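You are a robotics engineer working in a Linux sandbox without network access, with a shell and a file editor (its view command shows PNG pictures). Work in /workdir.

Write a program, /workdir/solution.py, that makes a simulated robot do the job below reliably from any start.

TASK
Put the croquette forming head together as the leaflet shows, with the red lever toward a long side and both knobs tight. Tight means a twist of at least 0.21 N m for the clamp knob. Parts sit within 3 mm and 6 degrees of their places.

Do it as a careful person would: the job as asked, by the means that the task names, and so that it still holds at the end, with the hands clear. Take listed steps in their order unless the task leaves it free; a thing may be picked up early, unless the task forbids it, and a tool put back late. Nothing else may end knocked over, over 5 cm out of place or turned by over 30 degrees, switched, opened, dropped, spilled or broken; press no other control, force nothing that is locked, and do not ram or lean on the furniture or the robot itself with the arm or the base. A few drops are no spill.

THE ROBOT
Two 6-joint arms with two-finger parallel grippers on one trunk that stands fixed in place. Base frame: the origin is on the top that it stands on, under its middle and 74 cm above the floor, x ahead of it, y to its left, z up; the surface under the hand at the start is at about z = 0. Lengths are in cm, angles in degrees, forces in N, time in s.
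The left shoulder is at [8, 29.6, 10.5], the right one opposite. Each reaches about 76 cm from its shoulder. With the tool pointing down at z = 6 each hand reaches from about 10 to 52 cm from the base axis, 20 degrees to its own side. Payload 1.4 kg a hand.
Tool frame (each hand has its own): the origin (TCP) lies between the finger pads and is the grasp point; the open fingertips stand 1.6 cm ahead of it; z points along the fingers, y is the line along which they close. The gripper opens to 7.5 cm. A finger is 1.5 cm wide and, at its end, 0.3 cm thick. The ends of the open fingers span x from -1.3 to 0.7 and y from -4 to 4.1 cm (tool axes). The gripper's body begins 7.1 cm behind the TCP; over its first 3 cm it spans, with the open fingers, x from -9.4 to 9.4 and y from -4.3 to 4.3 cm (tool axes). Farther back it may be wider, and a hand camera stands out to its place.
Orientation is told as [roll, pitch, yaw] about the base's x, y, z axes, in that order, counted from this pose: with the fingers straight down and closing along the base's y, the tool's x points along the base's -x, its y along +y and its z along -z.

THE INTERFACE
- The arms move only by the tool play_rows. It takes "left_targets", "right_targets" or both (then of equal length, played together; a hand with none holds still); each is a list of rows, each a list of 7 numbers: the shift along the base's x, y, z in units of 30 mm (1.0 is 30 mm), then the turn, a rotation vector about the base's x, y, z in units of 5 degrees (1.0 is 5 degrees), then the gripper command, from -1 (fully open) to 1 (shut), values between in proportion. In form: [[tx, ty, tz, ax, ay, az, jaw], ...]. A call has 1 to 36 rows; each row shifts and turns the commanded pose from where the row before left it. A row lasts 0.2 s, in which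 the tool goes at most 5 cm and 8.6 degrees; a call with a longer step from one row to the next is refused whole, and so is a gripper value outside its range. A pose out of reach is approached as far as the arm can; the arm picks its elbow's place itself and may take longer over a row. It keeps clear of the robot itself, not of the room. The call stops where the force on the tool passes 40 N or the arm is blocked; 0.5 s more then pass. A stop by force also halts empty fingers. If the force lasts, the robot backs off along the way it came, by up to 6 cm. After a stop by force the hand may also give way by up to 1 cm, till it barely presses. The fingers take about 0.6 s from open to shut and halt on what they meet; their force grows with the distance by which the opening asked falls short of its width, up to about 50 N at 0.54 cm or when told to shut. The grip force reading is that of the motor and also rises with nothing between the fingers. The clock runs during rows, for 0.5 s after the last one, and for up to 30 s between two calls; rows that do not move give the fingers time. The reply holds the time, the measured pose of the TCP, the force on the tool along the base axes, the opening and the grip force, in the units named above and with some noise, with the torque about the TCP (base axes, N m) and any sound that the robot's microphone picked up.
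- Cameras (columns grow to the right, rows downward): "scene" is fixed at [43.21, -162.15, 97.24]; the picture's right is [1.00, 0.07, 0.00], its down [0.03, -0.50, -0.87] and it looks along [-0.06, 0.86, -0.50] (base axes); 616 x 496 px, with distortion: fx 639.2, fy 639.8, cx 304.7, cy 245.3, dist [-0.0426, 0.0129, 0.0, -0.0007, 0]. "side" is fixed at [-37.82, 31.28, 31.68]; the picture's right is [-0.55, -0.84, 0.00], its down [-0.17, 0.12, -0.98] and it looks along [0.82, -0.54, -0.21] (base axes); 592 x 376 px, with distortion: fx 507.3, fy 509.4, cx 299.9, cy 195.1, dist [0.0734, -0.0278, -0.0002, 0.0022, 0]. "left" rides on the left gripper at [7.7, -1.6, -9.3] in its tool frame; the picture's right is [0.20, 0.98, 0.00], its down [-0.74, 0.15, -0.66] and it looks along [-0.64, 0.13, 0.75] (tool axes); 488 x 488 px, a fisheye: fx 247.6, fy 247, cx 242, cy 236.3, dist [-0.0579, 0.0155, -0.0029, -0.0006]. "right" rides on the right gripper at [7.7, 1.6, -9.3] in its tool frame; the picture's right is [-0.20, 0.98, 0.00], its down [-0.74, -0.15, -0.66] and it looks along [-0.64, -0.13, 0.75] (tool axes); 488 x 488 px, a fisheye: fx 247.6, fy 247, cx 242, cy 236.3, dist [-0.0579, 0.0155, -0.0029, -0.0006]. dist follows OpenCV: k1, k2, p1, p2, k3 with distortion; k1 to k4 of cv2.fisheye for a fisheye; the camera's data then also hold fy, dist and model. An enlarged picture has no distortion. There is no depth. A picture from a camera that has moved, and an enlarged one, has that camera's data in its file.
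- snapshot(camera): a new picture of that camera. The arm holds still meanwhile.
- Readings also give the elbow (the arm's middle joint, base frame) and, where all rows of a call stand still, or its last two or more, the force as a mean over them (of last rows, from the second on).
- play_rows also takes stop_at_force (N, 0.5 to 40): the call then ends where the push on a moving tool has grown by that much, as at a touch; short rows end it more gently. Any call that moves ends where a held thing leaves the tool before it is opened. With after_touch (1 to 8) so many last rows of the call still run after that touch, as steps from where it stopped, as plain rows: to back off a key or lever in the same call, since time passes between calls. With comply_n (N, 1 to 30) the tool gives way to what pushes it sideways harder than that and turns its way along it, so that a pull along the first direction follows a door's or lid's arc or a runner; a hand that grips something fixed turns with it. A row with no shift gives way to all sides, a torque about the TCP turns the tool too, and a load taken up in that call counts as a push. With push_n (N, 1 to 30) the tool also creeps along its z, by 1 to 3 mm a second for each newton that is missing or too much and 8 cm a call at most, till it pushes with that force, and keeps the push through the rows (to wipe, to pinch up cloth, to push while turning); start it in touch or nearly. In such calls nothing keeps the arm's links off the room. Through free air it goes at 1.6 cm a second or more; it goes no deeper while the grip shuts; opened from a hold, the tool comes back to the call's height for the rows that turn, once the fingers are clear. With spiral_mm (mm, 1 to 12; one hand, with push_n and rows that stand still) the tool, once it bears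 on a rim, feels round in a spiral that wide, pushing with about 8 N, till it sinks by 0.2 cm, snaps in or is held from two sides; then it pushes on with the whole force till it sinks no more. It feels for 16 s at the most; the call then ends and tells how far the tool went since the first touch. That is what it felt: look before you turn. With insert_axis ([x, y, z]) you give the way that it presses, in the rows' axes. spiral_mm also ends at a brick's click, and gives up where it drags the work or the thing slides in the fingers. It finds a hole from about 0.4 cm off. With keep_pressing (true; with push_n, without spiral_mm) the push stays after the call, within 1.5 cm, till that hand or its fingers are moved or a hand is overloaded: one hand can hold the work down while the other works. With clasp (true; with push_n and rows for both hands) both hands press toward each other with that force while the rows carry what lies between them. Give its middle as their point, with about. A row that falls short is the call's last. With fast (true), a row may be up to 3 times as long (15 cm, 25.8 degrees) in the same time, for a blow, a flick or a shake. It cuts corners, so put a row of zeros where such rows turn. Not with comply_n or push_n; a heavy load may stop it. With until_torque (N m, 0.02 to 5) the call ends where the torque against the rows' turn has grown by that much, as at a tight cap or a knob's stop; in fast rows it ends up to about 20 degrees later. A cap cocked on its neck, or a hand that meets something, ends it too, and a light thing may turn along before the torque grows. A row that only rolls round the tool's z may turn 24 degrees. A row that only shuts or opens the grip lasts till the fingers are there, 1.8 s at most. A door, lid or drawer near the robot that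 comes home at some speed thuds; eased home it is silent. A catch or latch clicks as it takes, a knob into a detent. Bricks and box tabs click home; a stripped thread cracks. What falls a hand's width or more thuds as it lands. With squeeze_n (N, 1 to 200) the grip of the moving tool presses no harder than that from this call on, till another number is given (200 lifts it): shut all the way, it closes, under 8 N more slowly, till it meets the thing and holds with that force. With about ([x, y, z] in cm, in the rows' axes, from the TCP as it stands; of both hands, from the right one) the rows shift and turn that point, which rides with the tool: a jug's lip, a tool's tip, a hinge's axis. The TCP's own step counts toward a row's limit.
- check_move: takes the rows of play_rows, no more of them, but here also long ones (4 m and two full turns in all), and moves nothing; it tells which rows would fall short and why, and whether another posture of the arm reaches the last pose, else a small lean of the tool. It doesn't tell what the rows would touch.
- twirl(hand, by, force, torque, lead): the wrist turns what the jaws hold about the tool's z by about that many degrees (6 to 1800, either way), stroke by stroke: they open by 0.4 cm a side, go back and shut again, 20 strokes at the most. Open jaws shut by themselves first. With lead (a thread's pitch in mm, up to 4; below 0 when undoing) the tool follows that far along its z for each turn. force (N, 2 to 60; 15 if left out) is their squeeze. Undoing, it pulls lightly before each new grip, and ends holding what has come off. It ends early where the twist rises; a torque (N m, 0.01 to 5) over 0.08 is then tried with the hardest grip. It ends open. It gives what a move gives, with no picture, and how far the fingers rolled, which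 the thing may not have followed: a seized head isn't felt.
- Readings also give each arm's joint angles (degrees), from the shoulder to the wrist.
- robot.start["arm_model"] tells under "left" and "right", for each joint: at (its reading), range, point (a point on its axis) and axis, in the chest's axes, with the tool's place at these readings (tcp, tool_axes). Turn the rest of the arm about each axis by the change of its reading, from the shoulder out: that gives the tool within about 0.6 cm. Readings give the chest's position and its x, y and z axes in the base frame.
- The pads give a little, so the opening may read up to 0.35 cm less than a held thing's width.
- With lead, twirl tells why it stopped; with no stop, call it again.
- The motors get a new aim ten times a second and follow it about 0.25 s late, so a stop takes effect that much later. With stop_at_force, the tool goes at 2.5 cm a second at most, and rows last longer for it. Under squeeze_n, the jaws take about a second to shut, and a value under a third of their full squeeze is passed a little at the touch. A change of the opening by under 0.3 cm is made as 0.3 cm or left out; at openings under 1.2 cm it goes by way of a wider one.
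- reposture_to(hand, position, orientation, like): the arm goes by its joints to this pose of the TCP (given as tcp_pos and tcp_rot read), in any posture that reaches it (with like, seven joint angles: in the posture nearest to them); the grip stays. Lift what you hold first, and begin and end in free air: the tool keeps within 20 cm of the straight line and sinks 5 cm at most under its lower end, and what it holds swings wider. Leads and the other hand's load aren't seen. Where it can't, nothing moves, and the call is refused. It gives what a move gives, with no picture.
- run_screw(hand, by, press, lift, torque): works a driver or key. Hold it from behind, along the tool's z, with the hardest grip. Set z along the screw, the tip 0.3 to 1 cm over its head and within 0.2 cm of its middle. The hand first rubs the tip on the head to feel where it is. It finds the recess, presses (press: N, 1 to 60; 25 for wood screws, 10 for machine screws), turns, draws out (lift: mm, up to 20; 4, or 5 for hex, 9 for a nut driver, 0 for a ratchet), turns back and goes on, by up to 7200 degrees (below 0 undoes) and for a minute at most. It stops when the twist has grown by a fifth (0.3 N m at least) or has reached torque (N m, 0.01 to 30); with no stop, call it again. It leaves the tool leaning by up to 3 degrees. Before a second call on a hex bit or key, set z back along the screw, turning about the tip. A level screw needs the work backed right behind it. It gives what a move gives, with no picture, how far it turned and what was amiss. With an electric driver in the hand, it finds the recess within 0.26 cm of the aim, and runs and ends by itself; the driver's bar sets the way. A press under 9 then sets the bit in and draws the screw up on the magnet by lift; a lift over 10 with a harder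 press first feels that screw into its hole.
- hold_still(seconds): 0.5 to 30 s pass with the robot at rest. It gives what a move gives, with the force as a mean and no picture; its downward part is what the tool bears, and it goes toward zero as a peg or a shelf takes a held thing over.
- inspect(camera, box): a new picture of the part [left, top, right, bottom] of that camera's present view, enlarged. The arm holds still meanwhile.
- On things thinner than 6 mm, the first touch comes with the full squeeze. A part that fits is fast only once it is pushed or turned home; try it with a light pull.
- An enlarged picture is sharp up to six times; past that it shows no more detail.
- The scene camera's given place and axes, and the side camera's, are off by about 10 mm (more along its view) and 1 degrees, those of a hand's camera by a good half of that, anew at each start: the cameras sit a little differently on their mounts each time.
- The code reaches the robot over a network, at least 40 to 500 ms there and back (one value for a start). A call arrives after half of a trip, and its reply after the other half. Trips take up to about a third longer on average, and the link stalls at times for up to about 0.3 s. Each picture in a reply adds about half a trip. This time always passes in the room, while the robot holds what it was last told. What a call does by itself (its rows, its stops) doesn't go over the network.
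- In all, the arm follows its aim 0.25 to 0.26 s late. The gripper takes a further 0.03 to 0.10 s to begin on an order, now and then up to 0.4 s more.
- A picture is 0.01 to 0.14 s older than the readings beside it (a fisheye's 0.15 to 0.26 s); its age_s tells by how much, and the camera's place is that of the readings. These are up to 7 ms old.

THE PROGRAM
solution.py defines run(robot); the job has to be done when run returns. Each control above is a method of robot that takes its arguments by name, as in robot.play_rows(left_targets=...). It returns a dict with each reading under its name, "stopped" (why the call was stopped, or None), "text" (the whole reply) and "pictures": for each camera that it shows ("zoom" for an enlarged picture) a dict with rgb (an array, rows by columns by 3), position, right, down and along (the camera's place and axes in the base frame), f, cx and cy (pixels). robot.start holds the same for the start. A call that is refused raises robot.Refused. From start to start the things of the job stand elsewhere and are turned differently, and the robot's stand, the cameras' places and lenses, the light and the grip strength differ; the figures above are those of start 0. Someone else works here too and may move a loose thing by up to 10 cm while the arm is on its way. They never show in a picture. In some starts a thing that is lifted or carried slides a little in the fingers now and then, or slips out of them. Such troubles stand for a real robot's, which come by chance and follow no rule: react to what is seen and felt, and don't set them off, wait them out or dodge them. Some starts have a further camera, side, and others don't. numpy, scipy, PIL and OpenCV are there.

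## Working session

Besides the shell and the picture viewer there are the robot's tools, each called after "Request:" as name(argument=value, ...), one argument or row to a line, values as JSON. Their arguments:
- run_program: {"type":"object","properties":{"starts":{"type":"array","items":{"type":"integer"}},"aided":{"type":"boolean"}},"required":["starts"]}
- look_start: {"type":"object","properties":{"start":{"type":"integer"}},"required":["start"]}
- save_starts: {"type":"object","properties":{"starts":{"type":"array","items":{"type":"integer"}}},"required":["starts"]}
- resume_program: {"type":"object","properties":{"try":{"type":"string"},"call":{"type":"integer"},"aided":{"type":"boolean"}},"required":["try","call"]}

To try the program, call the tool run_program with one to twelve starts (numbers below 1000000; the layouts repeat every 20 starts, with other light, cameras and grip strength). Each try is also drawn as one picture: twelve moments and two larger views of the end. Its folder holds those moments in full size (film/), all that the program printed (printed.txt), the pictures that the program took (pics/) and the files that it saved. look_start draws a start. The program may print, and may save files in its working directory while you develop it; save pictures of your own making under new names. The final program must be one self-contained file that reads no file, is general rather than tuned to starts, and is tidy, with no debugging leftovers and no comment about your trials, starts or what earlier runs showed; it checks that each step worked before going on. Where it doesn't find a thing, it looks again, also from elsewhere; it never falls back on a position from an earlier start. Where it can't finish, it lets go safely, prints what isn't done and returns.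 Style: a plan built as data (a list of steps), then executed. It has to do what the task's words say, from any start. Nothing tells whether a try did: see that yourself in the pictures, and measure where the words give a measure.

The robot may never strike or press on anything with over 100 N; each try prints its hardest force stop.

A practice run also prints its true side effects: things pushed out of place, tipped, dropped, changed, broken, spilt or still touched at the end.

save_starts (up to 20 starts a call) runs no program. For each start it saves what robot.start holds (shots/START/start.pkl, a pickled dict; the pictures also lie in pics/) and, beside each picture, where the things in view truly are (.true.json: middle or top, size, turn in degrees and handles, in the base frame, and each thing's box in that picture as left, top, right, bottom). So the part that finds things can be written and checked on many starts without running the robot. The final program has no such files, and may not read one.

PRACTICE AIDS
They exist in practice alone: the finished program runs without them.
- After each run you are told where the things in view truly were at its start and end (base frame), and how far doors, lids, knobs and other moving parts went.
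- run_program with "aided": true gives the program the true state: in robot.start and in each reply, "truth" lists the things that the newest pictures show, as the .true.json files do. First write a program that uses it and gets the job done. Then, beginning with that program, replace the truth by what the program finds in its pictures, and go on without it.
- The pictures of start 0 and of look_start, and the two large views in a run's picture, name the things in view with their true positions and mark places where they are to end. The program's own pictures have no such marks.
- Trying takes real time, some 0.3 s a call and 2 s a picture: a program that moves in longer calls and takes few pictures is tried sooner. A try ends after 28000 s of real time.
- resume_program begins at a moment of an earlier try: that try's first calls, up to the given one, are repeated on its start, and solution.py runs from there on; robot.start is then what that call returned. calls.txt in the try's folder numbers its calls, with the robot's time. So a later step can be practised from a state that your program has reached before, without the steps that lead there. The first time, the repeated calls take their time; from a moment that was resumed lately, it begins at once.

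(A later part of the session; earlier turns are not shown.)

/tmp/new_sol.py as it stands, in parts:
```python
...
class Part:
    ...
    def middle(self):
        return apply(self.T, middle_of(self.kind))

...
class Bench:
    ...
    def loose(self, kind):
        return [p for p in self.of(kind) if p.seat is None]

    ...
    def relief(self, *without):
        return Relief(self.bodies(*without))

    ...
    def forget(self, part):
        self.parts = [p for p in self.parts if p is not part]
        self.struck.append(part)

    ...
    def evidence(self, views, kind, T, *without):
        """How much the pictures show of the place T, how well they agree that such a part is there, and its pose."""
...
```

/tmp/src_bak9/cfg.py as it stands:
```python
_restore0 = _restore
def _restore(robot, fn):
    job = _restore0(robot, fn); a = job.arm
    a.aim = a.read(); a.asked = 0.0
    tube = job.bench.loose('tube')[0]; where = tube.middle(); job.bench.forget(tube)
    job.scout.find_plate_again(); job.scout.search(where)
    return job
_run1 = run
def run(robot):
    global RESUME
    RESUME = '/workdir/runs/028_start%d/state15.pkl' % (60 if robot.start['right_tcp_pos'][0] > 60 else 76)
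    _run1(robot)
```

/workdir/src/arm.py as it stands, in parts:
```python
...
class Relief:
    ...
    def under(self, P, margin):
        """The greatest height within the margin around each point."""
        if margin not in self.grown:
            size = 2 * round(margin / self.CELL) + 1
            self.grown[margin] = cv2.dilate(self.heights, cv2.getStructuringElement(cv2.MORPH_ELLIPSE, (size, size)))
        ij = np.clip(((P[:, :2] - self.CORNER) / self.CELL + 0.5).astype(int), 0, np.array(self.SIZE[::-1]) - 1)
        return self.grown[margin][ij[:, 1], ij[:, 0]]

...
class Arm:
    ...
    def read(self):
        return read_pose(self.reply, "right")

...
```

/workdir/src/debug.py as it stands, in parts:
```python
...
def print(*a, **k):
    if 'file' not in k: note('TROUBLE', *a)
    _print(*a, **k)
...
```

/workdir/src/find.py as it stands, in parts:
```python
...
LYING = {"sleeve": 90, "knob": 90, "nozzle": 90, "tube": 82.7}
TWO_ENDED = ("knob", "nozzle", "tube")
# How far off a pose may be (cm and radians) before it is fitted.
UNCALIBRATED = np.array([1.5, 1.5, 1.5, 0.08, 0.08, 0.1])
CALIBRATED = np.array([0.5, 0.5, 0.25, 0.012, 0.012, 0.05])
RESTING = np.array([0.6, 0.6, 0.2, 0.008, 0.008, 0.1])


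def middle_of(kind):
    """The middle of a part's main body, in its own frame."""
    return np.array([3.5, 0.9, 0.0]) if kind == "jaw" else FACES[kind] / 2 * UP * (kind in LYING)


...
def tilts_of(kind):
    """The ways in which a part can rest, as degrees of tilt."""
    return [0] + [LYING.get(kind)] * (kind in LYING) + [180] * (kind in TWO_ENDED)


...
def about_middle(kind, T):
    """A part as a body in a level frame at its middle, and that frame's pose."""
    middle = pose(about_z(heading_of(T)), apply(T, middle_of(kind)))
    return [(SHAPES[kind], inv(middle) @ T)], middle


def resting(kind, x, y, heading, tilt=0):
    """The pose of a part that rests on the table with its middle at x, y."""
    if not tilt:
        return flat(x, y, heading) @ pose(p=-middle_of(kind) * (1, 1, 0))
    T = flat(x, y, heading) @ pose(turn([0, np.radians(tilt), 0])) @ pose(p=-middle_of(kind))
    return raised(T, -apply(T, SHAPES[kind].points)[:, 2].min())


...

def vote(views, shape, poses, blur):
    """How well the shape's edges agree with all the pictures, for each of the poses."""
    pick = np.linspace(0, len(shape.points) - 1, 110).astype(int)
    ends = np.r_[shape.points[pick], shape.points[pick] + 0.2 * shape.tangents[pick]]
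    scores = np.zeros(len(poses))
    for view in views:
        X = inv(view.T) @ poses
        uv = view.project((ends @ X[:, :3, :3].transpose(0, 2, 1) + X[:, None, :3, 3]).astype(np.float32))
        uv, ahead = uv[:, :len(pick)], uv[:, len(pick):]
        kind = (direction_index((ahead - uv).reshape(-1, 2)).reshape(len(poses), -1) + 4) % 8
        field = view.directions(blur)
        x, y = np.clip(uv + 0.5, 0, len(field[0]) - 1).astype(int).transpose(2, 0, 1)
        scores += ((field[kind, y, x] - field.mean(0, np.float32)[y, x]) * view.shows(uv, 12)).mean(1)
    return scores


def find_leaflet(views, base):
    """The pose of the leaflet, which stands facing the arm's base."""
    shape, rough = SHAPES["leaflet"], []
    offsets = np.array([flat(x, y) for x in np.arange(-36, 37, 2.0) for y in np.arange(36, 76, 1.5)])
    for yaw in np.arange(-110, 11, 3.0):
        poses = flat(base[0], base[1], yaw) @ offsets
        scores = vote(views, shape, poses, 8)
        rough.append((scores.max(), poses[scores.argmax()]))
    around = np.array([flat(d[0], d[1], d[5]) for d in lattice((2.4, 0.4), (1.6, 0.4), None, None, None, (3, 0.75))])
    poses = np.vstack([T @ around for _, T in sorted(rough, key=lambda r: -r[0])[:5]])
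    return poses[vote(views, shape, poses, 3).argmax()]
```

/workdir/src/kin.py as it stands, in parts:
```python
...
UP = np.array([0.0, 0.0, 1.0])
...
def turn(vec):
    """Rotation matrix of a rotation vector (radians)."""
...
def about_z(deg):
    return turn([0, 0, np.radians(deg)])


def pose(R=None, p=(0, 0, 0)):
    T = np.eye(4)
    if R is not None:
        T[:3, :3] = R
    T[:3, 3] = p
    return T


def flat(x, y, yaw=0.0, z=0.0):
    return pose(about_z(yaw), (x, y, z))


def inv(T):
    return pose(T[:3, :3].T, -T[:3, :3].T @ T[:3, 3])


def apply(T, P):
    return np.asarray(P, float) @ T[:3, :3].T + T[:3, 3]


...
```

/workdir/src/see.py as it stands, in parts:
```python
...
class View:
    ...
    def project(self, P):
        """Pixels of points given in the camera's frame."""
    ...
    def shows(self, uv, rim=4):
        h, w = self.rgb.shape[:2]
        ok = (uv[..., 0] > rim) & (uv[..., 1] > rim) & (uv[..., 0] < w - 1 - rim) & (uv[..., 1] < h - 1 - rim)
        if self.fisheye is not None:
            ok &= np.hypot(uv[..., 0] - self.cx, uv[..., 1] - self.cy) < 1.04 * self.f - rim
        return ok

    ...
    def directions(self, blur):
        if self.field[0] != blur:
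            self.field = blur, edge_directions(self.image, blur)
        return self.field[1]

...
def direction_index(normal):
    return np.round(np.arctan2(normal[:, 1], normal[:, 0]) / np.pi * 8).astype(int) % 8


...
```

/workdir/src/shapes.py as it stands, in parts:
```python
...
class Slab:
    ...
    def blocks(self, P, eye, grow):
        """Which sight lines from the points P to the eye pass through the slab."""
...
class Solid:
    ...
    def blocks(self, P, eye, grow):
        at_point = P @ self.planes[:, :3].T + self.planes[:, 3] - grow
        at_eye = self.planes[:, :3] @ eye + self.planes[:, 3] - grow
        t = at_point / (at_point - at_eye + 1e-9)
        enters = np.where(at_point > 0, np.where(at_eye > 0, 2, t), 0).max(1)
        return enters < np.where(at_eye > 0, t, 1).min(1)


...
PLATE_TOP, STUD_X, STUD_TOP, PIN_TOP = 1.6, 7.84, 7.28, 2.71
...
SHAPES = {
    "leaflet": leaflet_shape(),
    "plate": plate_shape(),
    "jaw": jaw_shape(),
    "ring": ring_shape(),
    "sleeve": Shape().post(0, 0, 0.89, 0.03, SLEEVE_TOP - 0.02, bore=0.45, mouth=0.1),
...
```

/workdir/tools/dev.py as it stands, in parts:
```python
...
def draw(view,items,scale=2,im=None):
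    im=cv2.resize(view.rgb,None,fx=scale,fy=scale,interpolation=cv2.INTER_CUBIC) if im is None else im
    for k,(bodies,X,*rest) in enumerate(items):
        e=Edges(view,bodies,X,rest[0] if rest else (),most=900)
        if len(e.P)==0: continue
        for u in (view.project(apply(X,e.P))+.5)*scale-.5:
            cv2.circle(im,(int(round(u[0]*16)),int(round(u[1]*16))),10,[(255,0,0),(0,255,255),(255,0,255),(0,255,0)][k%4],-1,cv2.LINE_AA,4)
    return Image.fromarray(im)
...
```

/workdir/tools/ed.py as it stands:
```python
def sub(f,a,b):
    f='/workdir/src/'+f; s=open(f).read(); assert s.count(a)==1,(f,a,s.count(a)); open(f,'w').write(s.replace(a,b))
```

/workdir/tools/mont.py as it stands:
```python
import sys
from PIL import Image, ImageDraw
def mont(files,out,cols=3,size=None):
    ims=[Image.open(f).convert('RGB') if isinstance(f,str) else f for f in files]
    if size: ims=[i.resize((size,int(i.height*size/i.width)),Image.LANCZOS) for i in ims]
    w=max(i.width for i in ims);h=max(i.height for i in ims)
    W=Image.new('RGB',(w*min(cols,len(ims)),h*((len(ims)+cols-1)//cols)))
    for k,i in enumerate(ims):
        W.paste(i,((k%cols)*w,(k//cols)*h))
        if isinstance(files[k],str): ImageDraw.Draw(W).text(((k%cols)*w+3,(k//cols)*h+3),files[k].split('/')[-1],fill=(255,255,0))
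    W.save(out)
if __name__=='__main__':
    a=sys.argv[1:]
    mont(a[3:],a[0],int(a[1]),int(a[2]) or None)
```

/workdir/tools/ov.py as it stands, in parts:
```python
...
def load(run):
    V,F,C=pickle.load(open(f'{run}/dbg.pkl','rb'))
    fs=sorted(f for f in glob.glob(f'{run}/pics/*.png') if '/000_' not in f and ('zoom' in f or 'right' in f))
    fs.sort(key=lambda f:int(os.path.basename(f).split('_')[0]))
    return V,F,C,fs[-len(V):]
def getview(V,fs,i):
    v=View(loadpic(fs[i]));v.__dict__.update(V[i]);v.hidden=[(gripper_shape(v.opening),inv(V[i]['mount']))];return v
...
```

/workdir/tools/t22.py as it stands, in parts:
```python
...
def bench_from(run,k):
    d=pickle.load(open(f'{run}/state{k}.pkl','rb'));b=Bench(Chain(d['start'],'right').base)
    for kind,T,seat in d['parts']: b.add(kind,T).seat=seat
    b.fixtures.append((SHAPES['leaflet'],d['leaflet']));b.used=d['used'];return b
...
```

View /tmp/b.png

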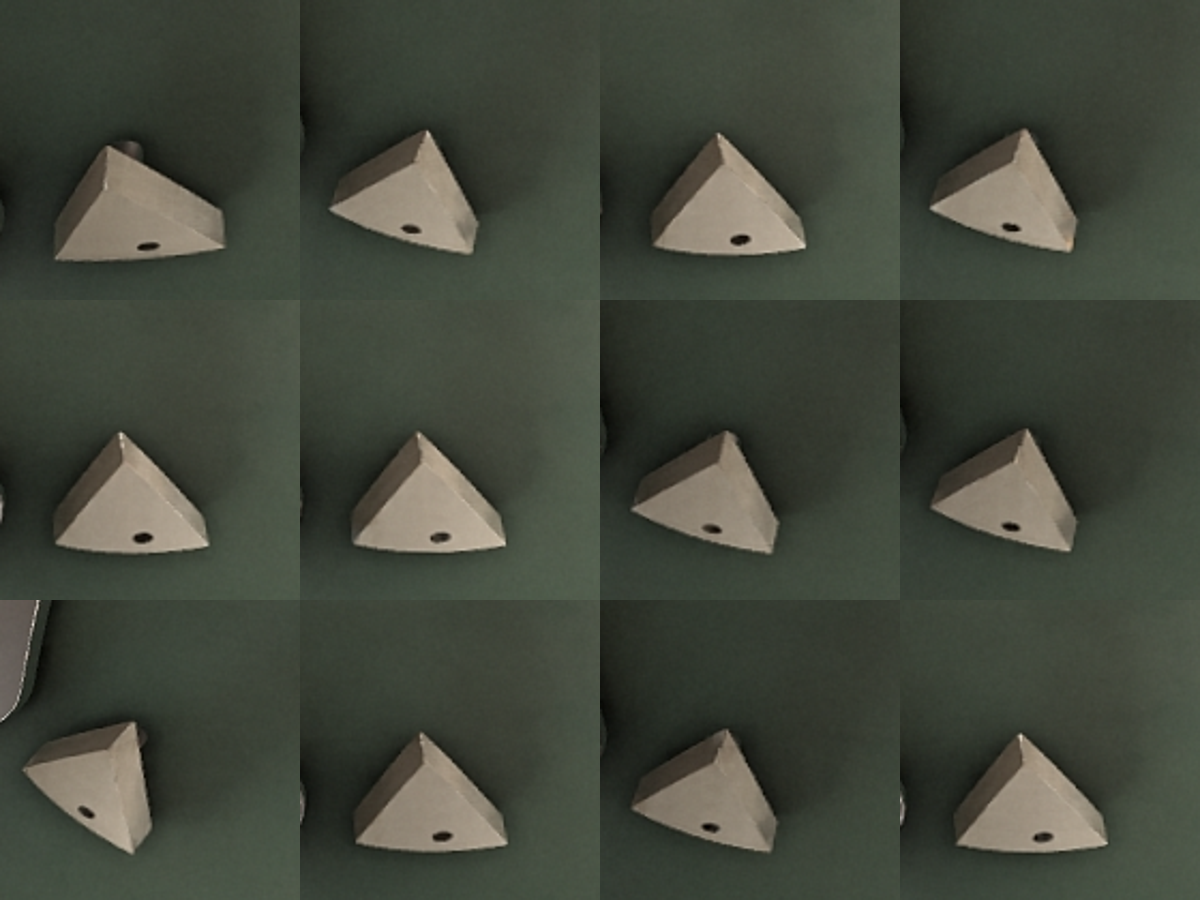

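View /tmp/a.png

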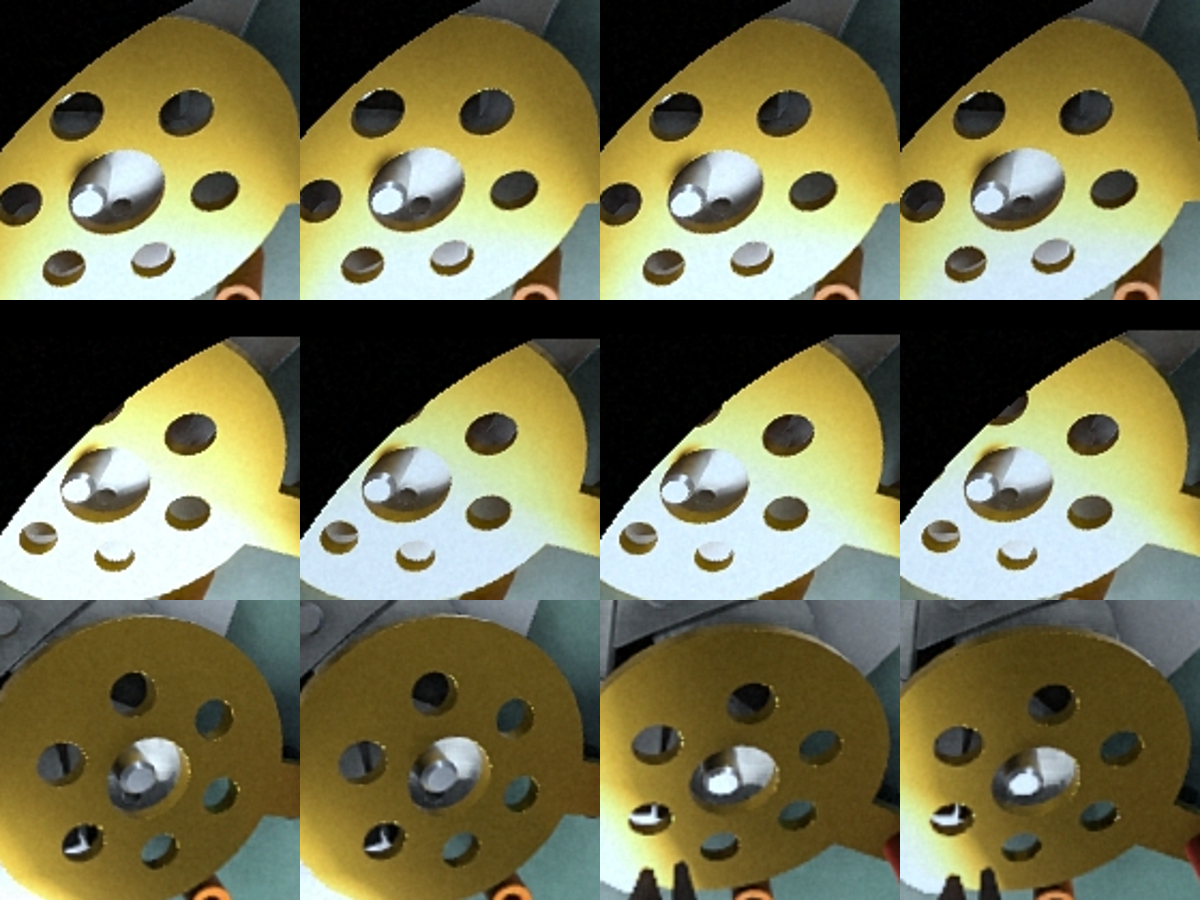

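```bash
cd /workdir && cat tools/ov.py tools/t22.py tools/t28.py tools/dev.py; python3 - <<'EOF'
import pickle,numpy as np
st=pickle.load(open('/workdir/shots/0/start.pkl','rb'))
print(st['arm_model']['right']['range'])
EOF
ls runs | grep -v "_start" | head; ls runs | sed 's/_start.*//' | uniq -c | tail -14
```

```text
# overlay: python3 tools/ov.py RUN v1 v2 ...
exec(open('/workdir/tools/dev.py').read())
def load(run):
    V,F,C=pickle.load(open(f'{run}/dbg.pkl','rb'))
    fs=sorted(f for f in glob.glob(f'{run}/pics/*.png') if '/000_' not in f and ('zoom' in f or 'right' in f))
    fs.sort(key=lambda f:int(os.path.basename(f).split('_')[0]))
    return V,F,C,fs[-len(V):]
def getview(V,fs,i):
    v=View(loadpic(fs[i]));v.__dict__.update(V[i]);v.hidden=[(gripper_shape(v.opening),inv(V[i]['mount']))];return v
if __name__=='__main__' and len(sys.argv)>2:
    run=glob.glob(f'/workdir/runs/{sys.argv[1]}*')[0];V,F,C,fs=load(run);ims=[]
    for a in sys.argv[2:]:
        i=int(a.rstrip('r'));v=getview(V,fs,i);B=lambda L:[(SHAPES[k],b) for k,b in L]
        ims.append(draw(v,[(B(f[1]),f[2],B(f[3])) for f in F if f[0]==i and f[1] and a[-1]!='r'],scale=1.5 if len(sys.argv)>3 else 2))
    mont(ims,'/tmp/a.png',min(len(ims),2 if len(ims)<5 else 3))
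# replay detection: python3 tools/t22.py RUN stateK kind views...
import sys,time
_a=sys.argv[:];sys.argv=sys.argv[:1]
exec(open('/workdir/tools/ov.py').read())
def bench_from(run,k):
    d=pickle.load(open(f'{run}/state{k}.pkl','rb'));b=Bench(Chain(d['start'],'right').base)
    for kind,T,seat in d['parts']: b.add(kind,T).seat=seat
    b.fixtures.append((SHAPES['leaflet'],d['leaflet']));b.used=d['used'];return b
if __name__=='__main__' and len(_a)>3:
    run=glob.glob(f'/workdir/runs/{_a[1]}*')[0];V,F,C,fs=load(run);b=bench_from(run,_a[2]);kind=_a[3]
    for p in b.loose(kind): b.forget(p)
    views=[getview(V,fs,int(i)) for i in _a[4:]]
    ev=Bench.evidence
    def ev2(s,views,kind,T,*w):
        e=ev(s,views,kind,T,*w)
        if e.share>.36: print('  ',kind,apply(e.T,middle_of(kind)),round(e.T[2,2]),round(heading_of(e.T)),'w %.2f share %.2f sup %.2f'%(e.weight,e.share,e.share*e.weight/(e.weight+.2)))
        return e
    Bench.evidence=ev2;t=time.time();b.detect(views,LIKELY,True);print('t',time.time()-t,[(p.middle(),round(p.T[2,2])) for p in b.loose(kind)])
    ims=[draw(v,[([(s,B) for s,B in b.bodies()[1:]],inv(v.T))],1.5) for v in views[:6]]
    mont(ims,'/tmp/a.png',3)
# righting planner from a saved state: t28.py RUN stateK kind x y tilt [heading]
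exec(open('/workdir/tools/t15.py').read().split("if __name__")[0])
def d(G): return '%d/y%d/r%d/z%.1f'%(tilt_of(G)*np.sign(-G[2,0]),np.degrees(arm.joints(G)[5]),np.degrees(np.arcsin(G[2,1])),apply(G,GRIP_POINT)[2])
run=glob.glob(f'/workdir/runs/{sys.argv[1]}*')[0];S=pickle.load(open(f'{run}/state{sys.argv[2]}.pkl','rb'));kind=sys.argv[3]
job=Job(R);arm=job.arm;fake(job);b=job.bench;arm.offsets=S['offsets']
for k,T,seat in S['parts']: b.add(k,T).seat=seat
b.fixtures.append((SHAPES['leaflet'],S['leaflet']));b.used=S['used']
o=arm.station(*arm.polar(b.plate.T[:3,3]),5);arm.shift=(o-arm.true(o))[:3,3]*(1,1,0)
b.forget(b.loose(kind)[0]);x,y,tilt=map(float,sys.argv[4:7])
for h in map(float,sys.argv[7:] or [0]):
    p=b.add(kind,resting(kind,x,y,h,tilt));t=time.time();o=''
    for k in range(5):
        g=righting_grasp(arm,b,p)
        if g is NO_GRASP:o+=' FAIL';break
        o+=' [%.1f %s -> %s r%d tz%.2f]'%(g.cost,d(p.T@g.hand),d(g.target@g.hand),arm.polar(g.target[:3,3])[1],g.target[2,2]);p.T=laid_flat(kind,g.target)
        if not has_fallen(p.T):break
    print(kind,h,'%.0fs'%(time.time()-t),o,flush=True);b.forget(p)
import json,pickle,glob,sys,os
sys.path.insert(0,'/workdir/tools')
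for _f in ['kin','shapes','see','find','arm','bench','grasp','plan','scout','hand','job']: exec(open(f'/workdir/src/{_f}.py').read())
from PIL import Image
from mont import mont
np.set_printoptions(precision=3,suppress=True,linewidth=200)
def loadpic(fn):
    c=json.load(open(fn.replace('.png','.json')));c['rgb']=np.array(Image.open(fn).convert('RGB'));return c
def truth(s):
    th={}
    for f in glob.glob(f'/workdir/shots/{s%20}/pics/*.true.json'):
        for t in json.load(open(f))['things']: th[(t['name'],tuple(t['centre']))]=t
    return list(th.values())
def draw(view,items,scale=2,im=None):
    im=cv2.resize(view.rgb,None,fx=scale,fy=scale,interpolation=cv2.INTER_CUBIC) if im is None else im
    for k,(bodies,X,*rest) in enumerate(items):
        e=Edges(view,bodies,X,rest[0] if rest else (),most=900)
        if len(e.P)==0: continue
        for u in (view.project(apply(X,e.P))+.5)*scale-.5:
            cv2.circle(im,(int(round(u[0]*16)),int(round(u[1]*16))),10,[(255,0,0),(0,255,255),(255,0,255),(0,255,0)][k%4],-1,cv2.LINE_AA,4)
    return Image.fromarray(im)
I4=np.eye(4)
KIND={'forming head plate':'plate','iris jaw':'jaw','drive ring':'ring','bridge plate':'bridge','spacer sleeve':'sleeve','clamp knob':'knob','dough nozzle':'nozzle','filling tube':'tube'}
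def true_pose(t):
    k=KIND[t['name']];T=flat(*t['centre'][:2],t['yaw'])
    return T@flat(*{'jaw':(-3.0,-.85),'ring':(0,2.15)}.get(k,(0,0)))
def mkview(d):
    v=View.__new__(View);v.__dict__.update(d);v.image=cv2.GaussianBlur(((v.rgb.astype(np.float32)+8)/128)**GAMMA,(0,0),.7);v.field=(None,None);v.hidden=[];return v
def mkarm(model,chest,given):
    a=Arm.__new__(Arm);a.chain=Chain({'arm_model':model,'chest position':chest},'right');a.given_mount=a.mount=given;a.offsets=np.zeros(6);return a
[[-148.0, 173.0], [-88.0, 118.0], [0.0, 0.0], [2.0, 175.0], [-88.0, 88.0], [2.0, 178.0], [-118.0, 118.0]]
      2 019
     12 020
      1 021
      8 022
      1 023
      2 024
     12 025
     12 026
      4 027
     12 028
      1 029
      1 030
     12 031
     12 032
```

```bash
cd /workdir && cp -r src /tmp/src_bak10 && python3 - <<'EOF'
exec(open('/workdir/tools/ed.py').read())
s=open('/workdir/src/find.py').read()
a=s.index('def vote(views'); b=s.index('def find_leaflet')
s=s[:a]+'''def vote(views, points, tangents, poses, blur):
    """How well the edge points agree with all the pictures, for each of the poses."""
    if len(poses) > 5000:
        return np.concatenate([vote(views, points, tangents, some, blur) for some in np.array_split(poses, 8)])
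    ends, scores = np.r_[points, points + 0.2 * tangents], np.zeros(len(poses))
    for view in views:
        X = inv(view.T) @ poses
        uv = view.project((ends @ X[:, :3, :3].transpose(0, 2, 1) + X[:, None, :3, 3]).astype(np.float32))
        uv, ahead = uv[:, :len(points)], uv[:, len(points):]
        kind = (direction_index((ahead - uv).reshape(-1, 2)).reshape(len(poses), -1) + 4) % 8
        field = view.directions(blur)
        x, y = np.clip(uv + 0.5, 0, len(field[0]) - 1).astype(int).transpose(2, 0, 1)
        scores += ((field[kind, y, x] - field.mean(0, np.float32)[y, x]) * view.shows(uv, 12)).mean(1)
    return scores


def thinned(points, tangents, count):
    chosen = np.linspace(0, len(points) - 1, count).astype(int)
    return points[chosen], tangents[chosen]


def jostled(poses, spread, rng):
    """The poses, each shifted and turned at random; spread is per axis of its own frame."""
    d = rng.normal(0, spread, (len(poses), 6))
    moves = np.tile(np.eye(4), (len(poses), 1, 1))
    moves[:, :3, :3], moves[:, :3, 3] = Rotation.from_rotvec(d[:, 3:]).as_matrix(), d[:, :3]
    return poses @ moves


def find_sprawled(views, kind, rest, centre, relief, rng):
    """Likely poses of a part that has come down near the centre in about that rest, maybe on top of other things."""
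    shape, T = SHAPES[kind], resting(kind, 0, 0, 0, *rest)
    [(_, body)], middle = about_middle(kind, T)
    eye = apply(inv(T), 100 * UP)
    points, tangents = shape.edges(eye)
    shown = ~shape.blocks(points, eye, -0.035)
    edges = thinned(apply(body, points[shown]), tangents[shown] @ body[:3, :3].T, 48)
    places = centre * (1, 1, 0) + rng.uniform(-SPRAWL, SPRAWL, (100000, 3)) * (1, 1, 0)
    below = relief.under(places, round(np.linalg.norm(edges[0], axis=1).mean()))
    places[:, 2] = np.minimum(below, STUD_TOP) * rng.uniform(-0.5, 1, len(places)).clip(0)
    poses = np.tile(middle, (len(places), 1, 1))
    poses[:, :3, 3] += places
    poses = jostled(poses, [0, 0, 0, 0, 0, 10], rng)
    poses[below > 0] = jostled(poses[below > 0], [0, 0, 0, 0.2, 0.2, 0], rng)
    for blur, survivors, step in ((10, 1500, 0.6), (8, 700, 0.45), (6, 400, 0.3), (4, 200, 0.2), (4, 100, 0.1)):
        poses = poses[np.argsort(-vote(views, *edges, poses, blur))[:survivors]]
        poses = np.vstack([poses, jostled(np.repeat(poses, 20, axis=0), step * np.repeat([1, 0.25], 3), rng)])
    return poses[vote(views, *edges, poses, 3).argmax()] @ body


'''+s[b:]
open('/workdir/src/find.py','w').write(s)
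sub('find.py','''    shape, rough = SHAPES["leaflet"], []
''','''    edges, rough = thinned(SHAPES["leaflet"].points, SHAPES["leaflet"].tangents, 110), []
''')
sub('find.py','vote(views, shape, poses, 8)','vote(views, *edges, poses, 8)')
sub('find.py','vote(views, shape, poses, 3)','vote(views, *edges, poses, 3)')
sub('find.py','''def resting(kind, x, y, heading, tilt=0):
    """The pose of a part that rests on the table with its middle at x, y."""
    if not tilt:
        return flat(x, y, heading) @ pose(p=-middle_of(kind) * (1, 1, 0))
    T = flat(x, y, heading) @ pose(turn([0, np.radians(tilt), 0])) @ pose(p=-middle_of(kind))
''','''def resting(kind, x, y, heading, tilt=0, side=0):
    """The pose of a part on the table with its middle at x, y, tilted onto the side that faces that way in it."""
    if not tilt:
        return flat(x, y, heading) @ pose(p=-middle_of(kind) * (1, 1, 0))
    T = flat(x, y, heading) @ pose(turn([0, np.radians(tilt), 0]) @ about_z(-side)) @ pose(p=-middle_of(kind))
''')
sub('find.py','''TWO_ENDED = ("knob", "nozzle", "tube")
''','''TWO_ENDED = ("knob", "nozzle", "tube")
# A jaw can come to rest on any of its three sides, or on the edge of one and on its peg; as (tilt, side).
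JAW_SIDES = (10, 120, -120)
JAW_RESTS = [*((90, side) for side in JAW_SIDES), *zip((145, 120, 120), JAW_SIDES)]
SPRAWL = 10.0
''')
EOF
cat > tools/t35.py <<'EOF'
# sprawl search: t35.py RUN stateK kind n0 n1 x y
import sys,time
_b=sys.argv[:];sys.argv=sys.argv[:1]
exec(open('/workdir/tools/t22.py').read())
run=glob.glob(f'/workdir/runs/{_b[1]}*')[0];V,F,C,fs=load(run);b=bench_from(run,_b[2]);kind=_b[3];c=np.array([float(_b[6]),float(_b[7]),0])
for p in b.loose(kind):
    if kind!='jaw' or np.linalg.norm(p.middle()-c)<9: b.forget(p)
views=[getview(V,fs,i) for i,d in enumerate(V) if int(_b[4])<=d['n']<=int(_b[5]) and d['fisheye'] is not None]
def worth(v):
    q=apply(inv(v.T),c); return np.linalg.norm(q)**2/max(q[2],1e-3)
near=sorted(views,key=worth)[:4];print(len(views),[round(worth(v)) for v in sorted(views,key=worth)])
out=[];rng=np.random.default_rng(0)
for rest in [(t,0) for t in tilts_of(kind)]+JAW_RESTS*(kind=='jaw'):
    t=time.time();T=find_sprawled(near,kind,rest,c,b.relief(),rng);e=b.evidence(views,kind,T)
    print(rest,'%.0fs'%(time.time()-t),apply(T,middle_of(kind)),T[:3,2],'tilt %.0f'%np.degrees(np.arccos(T[2,2])),'minz %.2f'%apply(T,SHAPES[kind].points)[:,2].min(),'w %.2f share %.2f'%(e.weight,e.share));out.append((e.share,T))
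out.sort(key=lambda o:-o[0])
mont([draw(v,[([(SHAPES[kind],T)],inv(v.T)) for _,T in out[:2][::-1]],1.5) for v in near],'/tmp/a.png',2)
EOF
python3 tools/t35.py 032_start99 4 jaw 158 198 42.7 3.4; cp /tmp/a.png /tmp/b.png; python3 tools/t35.py 032_start55 6 ring 230 270 45 -26
```

```text
19 [23, 25, 28, 31, 32, 36, 37, 39, 39, 44, 47, 74, 76, 116, 466, 1147404, 1916528, 2134530, 2989507]
(0, 0) 5s [44.569 14.036  0.401] [0.438 0.446 0.781] tilt 39 minz -1.40 w 4.18 share 0.53
(90, 10) 5s [50.174  9.287  3.239] [-0.58   0.814 -0.035] tilt 92 minz 0.79 w 5.09 share 0.36
(90, 120) 5s [49.979 13.958  3.032] [ 0.474 -0.862 -0.178] tilt 100 minz 0.58 w 1.76 share 0.48
(90, -120) 5s [43.698 14.745  0.533] [0.437 0.49  0.755] tilt 41 minz -0.83 w 3.83 share 0.61
(145, 10) 5s [38.542  1.2    2.67 ] [-0.526 -0.113 -0.843] tilt 147 minz 0.20 w 7.63 share 0.70
(120, 120) 4s [46.685 12.612  1.633] [-0.492 -0.477 -0.728] tilt 137 minz -1.53 w 4.92 share 0.41
(120, -120) 5s [46.486 14.048  0.836] [-0.474 -0.419 -0.774] tilt 141 minz -2.30 w 4.28 share 0.47
19 [25, 26, 26, 27, 33, 34, 36, 41, 43, 44, 44, 48, 65, 67, 80, 103, 152, 189, 466]
(0, 0) 5s [ 35.16  -36.424   0.597] [-0.659 -0.619  0.428] tilt 65 minz -8.31 w 8.47 share 0.24
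```

```bash
cd /workdir; cat build.sh; ls; ls src tools; wc -l src/*.py; diff -rq src /tmp/src_bak10; cat src/cfg.py
```

```text
#!/bin/bash
cd /workdir/src
cat kin.py shapes.py see.py find.py arm.py bench.py grasp.py plan.py scout.py hand.py job.py "$@" > ../solution.py
python3 -m py_compile ../solution.py
python3 /workdir/tools/names.py
__pycache__
build.sh
pics
runs
shots
solution.py
src
st25_1.pkl
start0
tools
src:
arm.py
bench.py
cfg.py
debug.py
drop.py
exp1.py
exp10.py
exp2.py
exp3.py
exp4.py
exp5.py
exp6.py
exp7.py
exp8.py
exp9.py
exp_common.py
find.py
grasp.py
hand.py
job.py
job_old.py
kin.py
kin_old.py
log.py
main_dev.py
plan.py
scout.py
see.py
shapes.py

tools:
cal005.pkl
dev.py
ed.py
fits005.pkl
mont.py
names.py
ov.py
par1.pkl
params.py
plot.py
rect.py
res1.pkl
res18.pkl
res3.pkl
t1.py
t10.py
t11.py
t12.py
t13.py
t14.py
t15.py
t16.py
t17.py
t18.py
t19.py
t2.py
t20.py
t21.py
t22.py
t23.py
t24.py
t25.py
t26.py
t27.py
t28.py
t29.py
t3.py
t30.py
t31.py
t32.py
t33.py
t34.py
t35.py
t4.py
t5.py
t6.py
t7.py
t8.py
t9.py
tl.sh
   331 src/arm.py
   141 src/bench.py
     1 src/cfg.py
   111 src/debug.py
    29 src/drop.py
    23 src/exp1.py
    13 src/exp10.py
    18 src/exp2.py
    13 src/exp3.py
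    33 src/exp4.py
    15 src/exp5.py
     9 src/exp6.py
    23 src/exp7.py
    36 src/exp8.py
    22 src/exp9.py
    30 src/exp_common.py
   225 src/find.py
   180 src/grasp.py
   170 src/hand.py
   305 src/job.py
   399 src/job_old.py
   160 src/kin.py
   125 src/kin_old.py
    10 src/log.py
    19 src/main_dev.py
    30 src/plan.py
   113 src/scout.py
   183 src/see.py
   301 src/shapes.py
  3068 total
Files src/find.py and /tmp/src_bak10/find.py differ
SKIP=(7,8,9,10,11,12,13,14,15)
```

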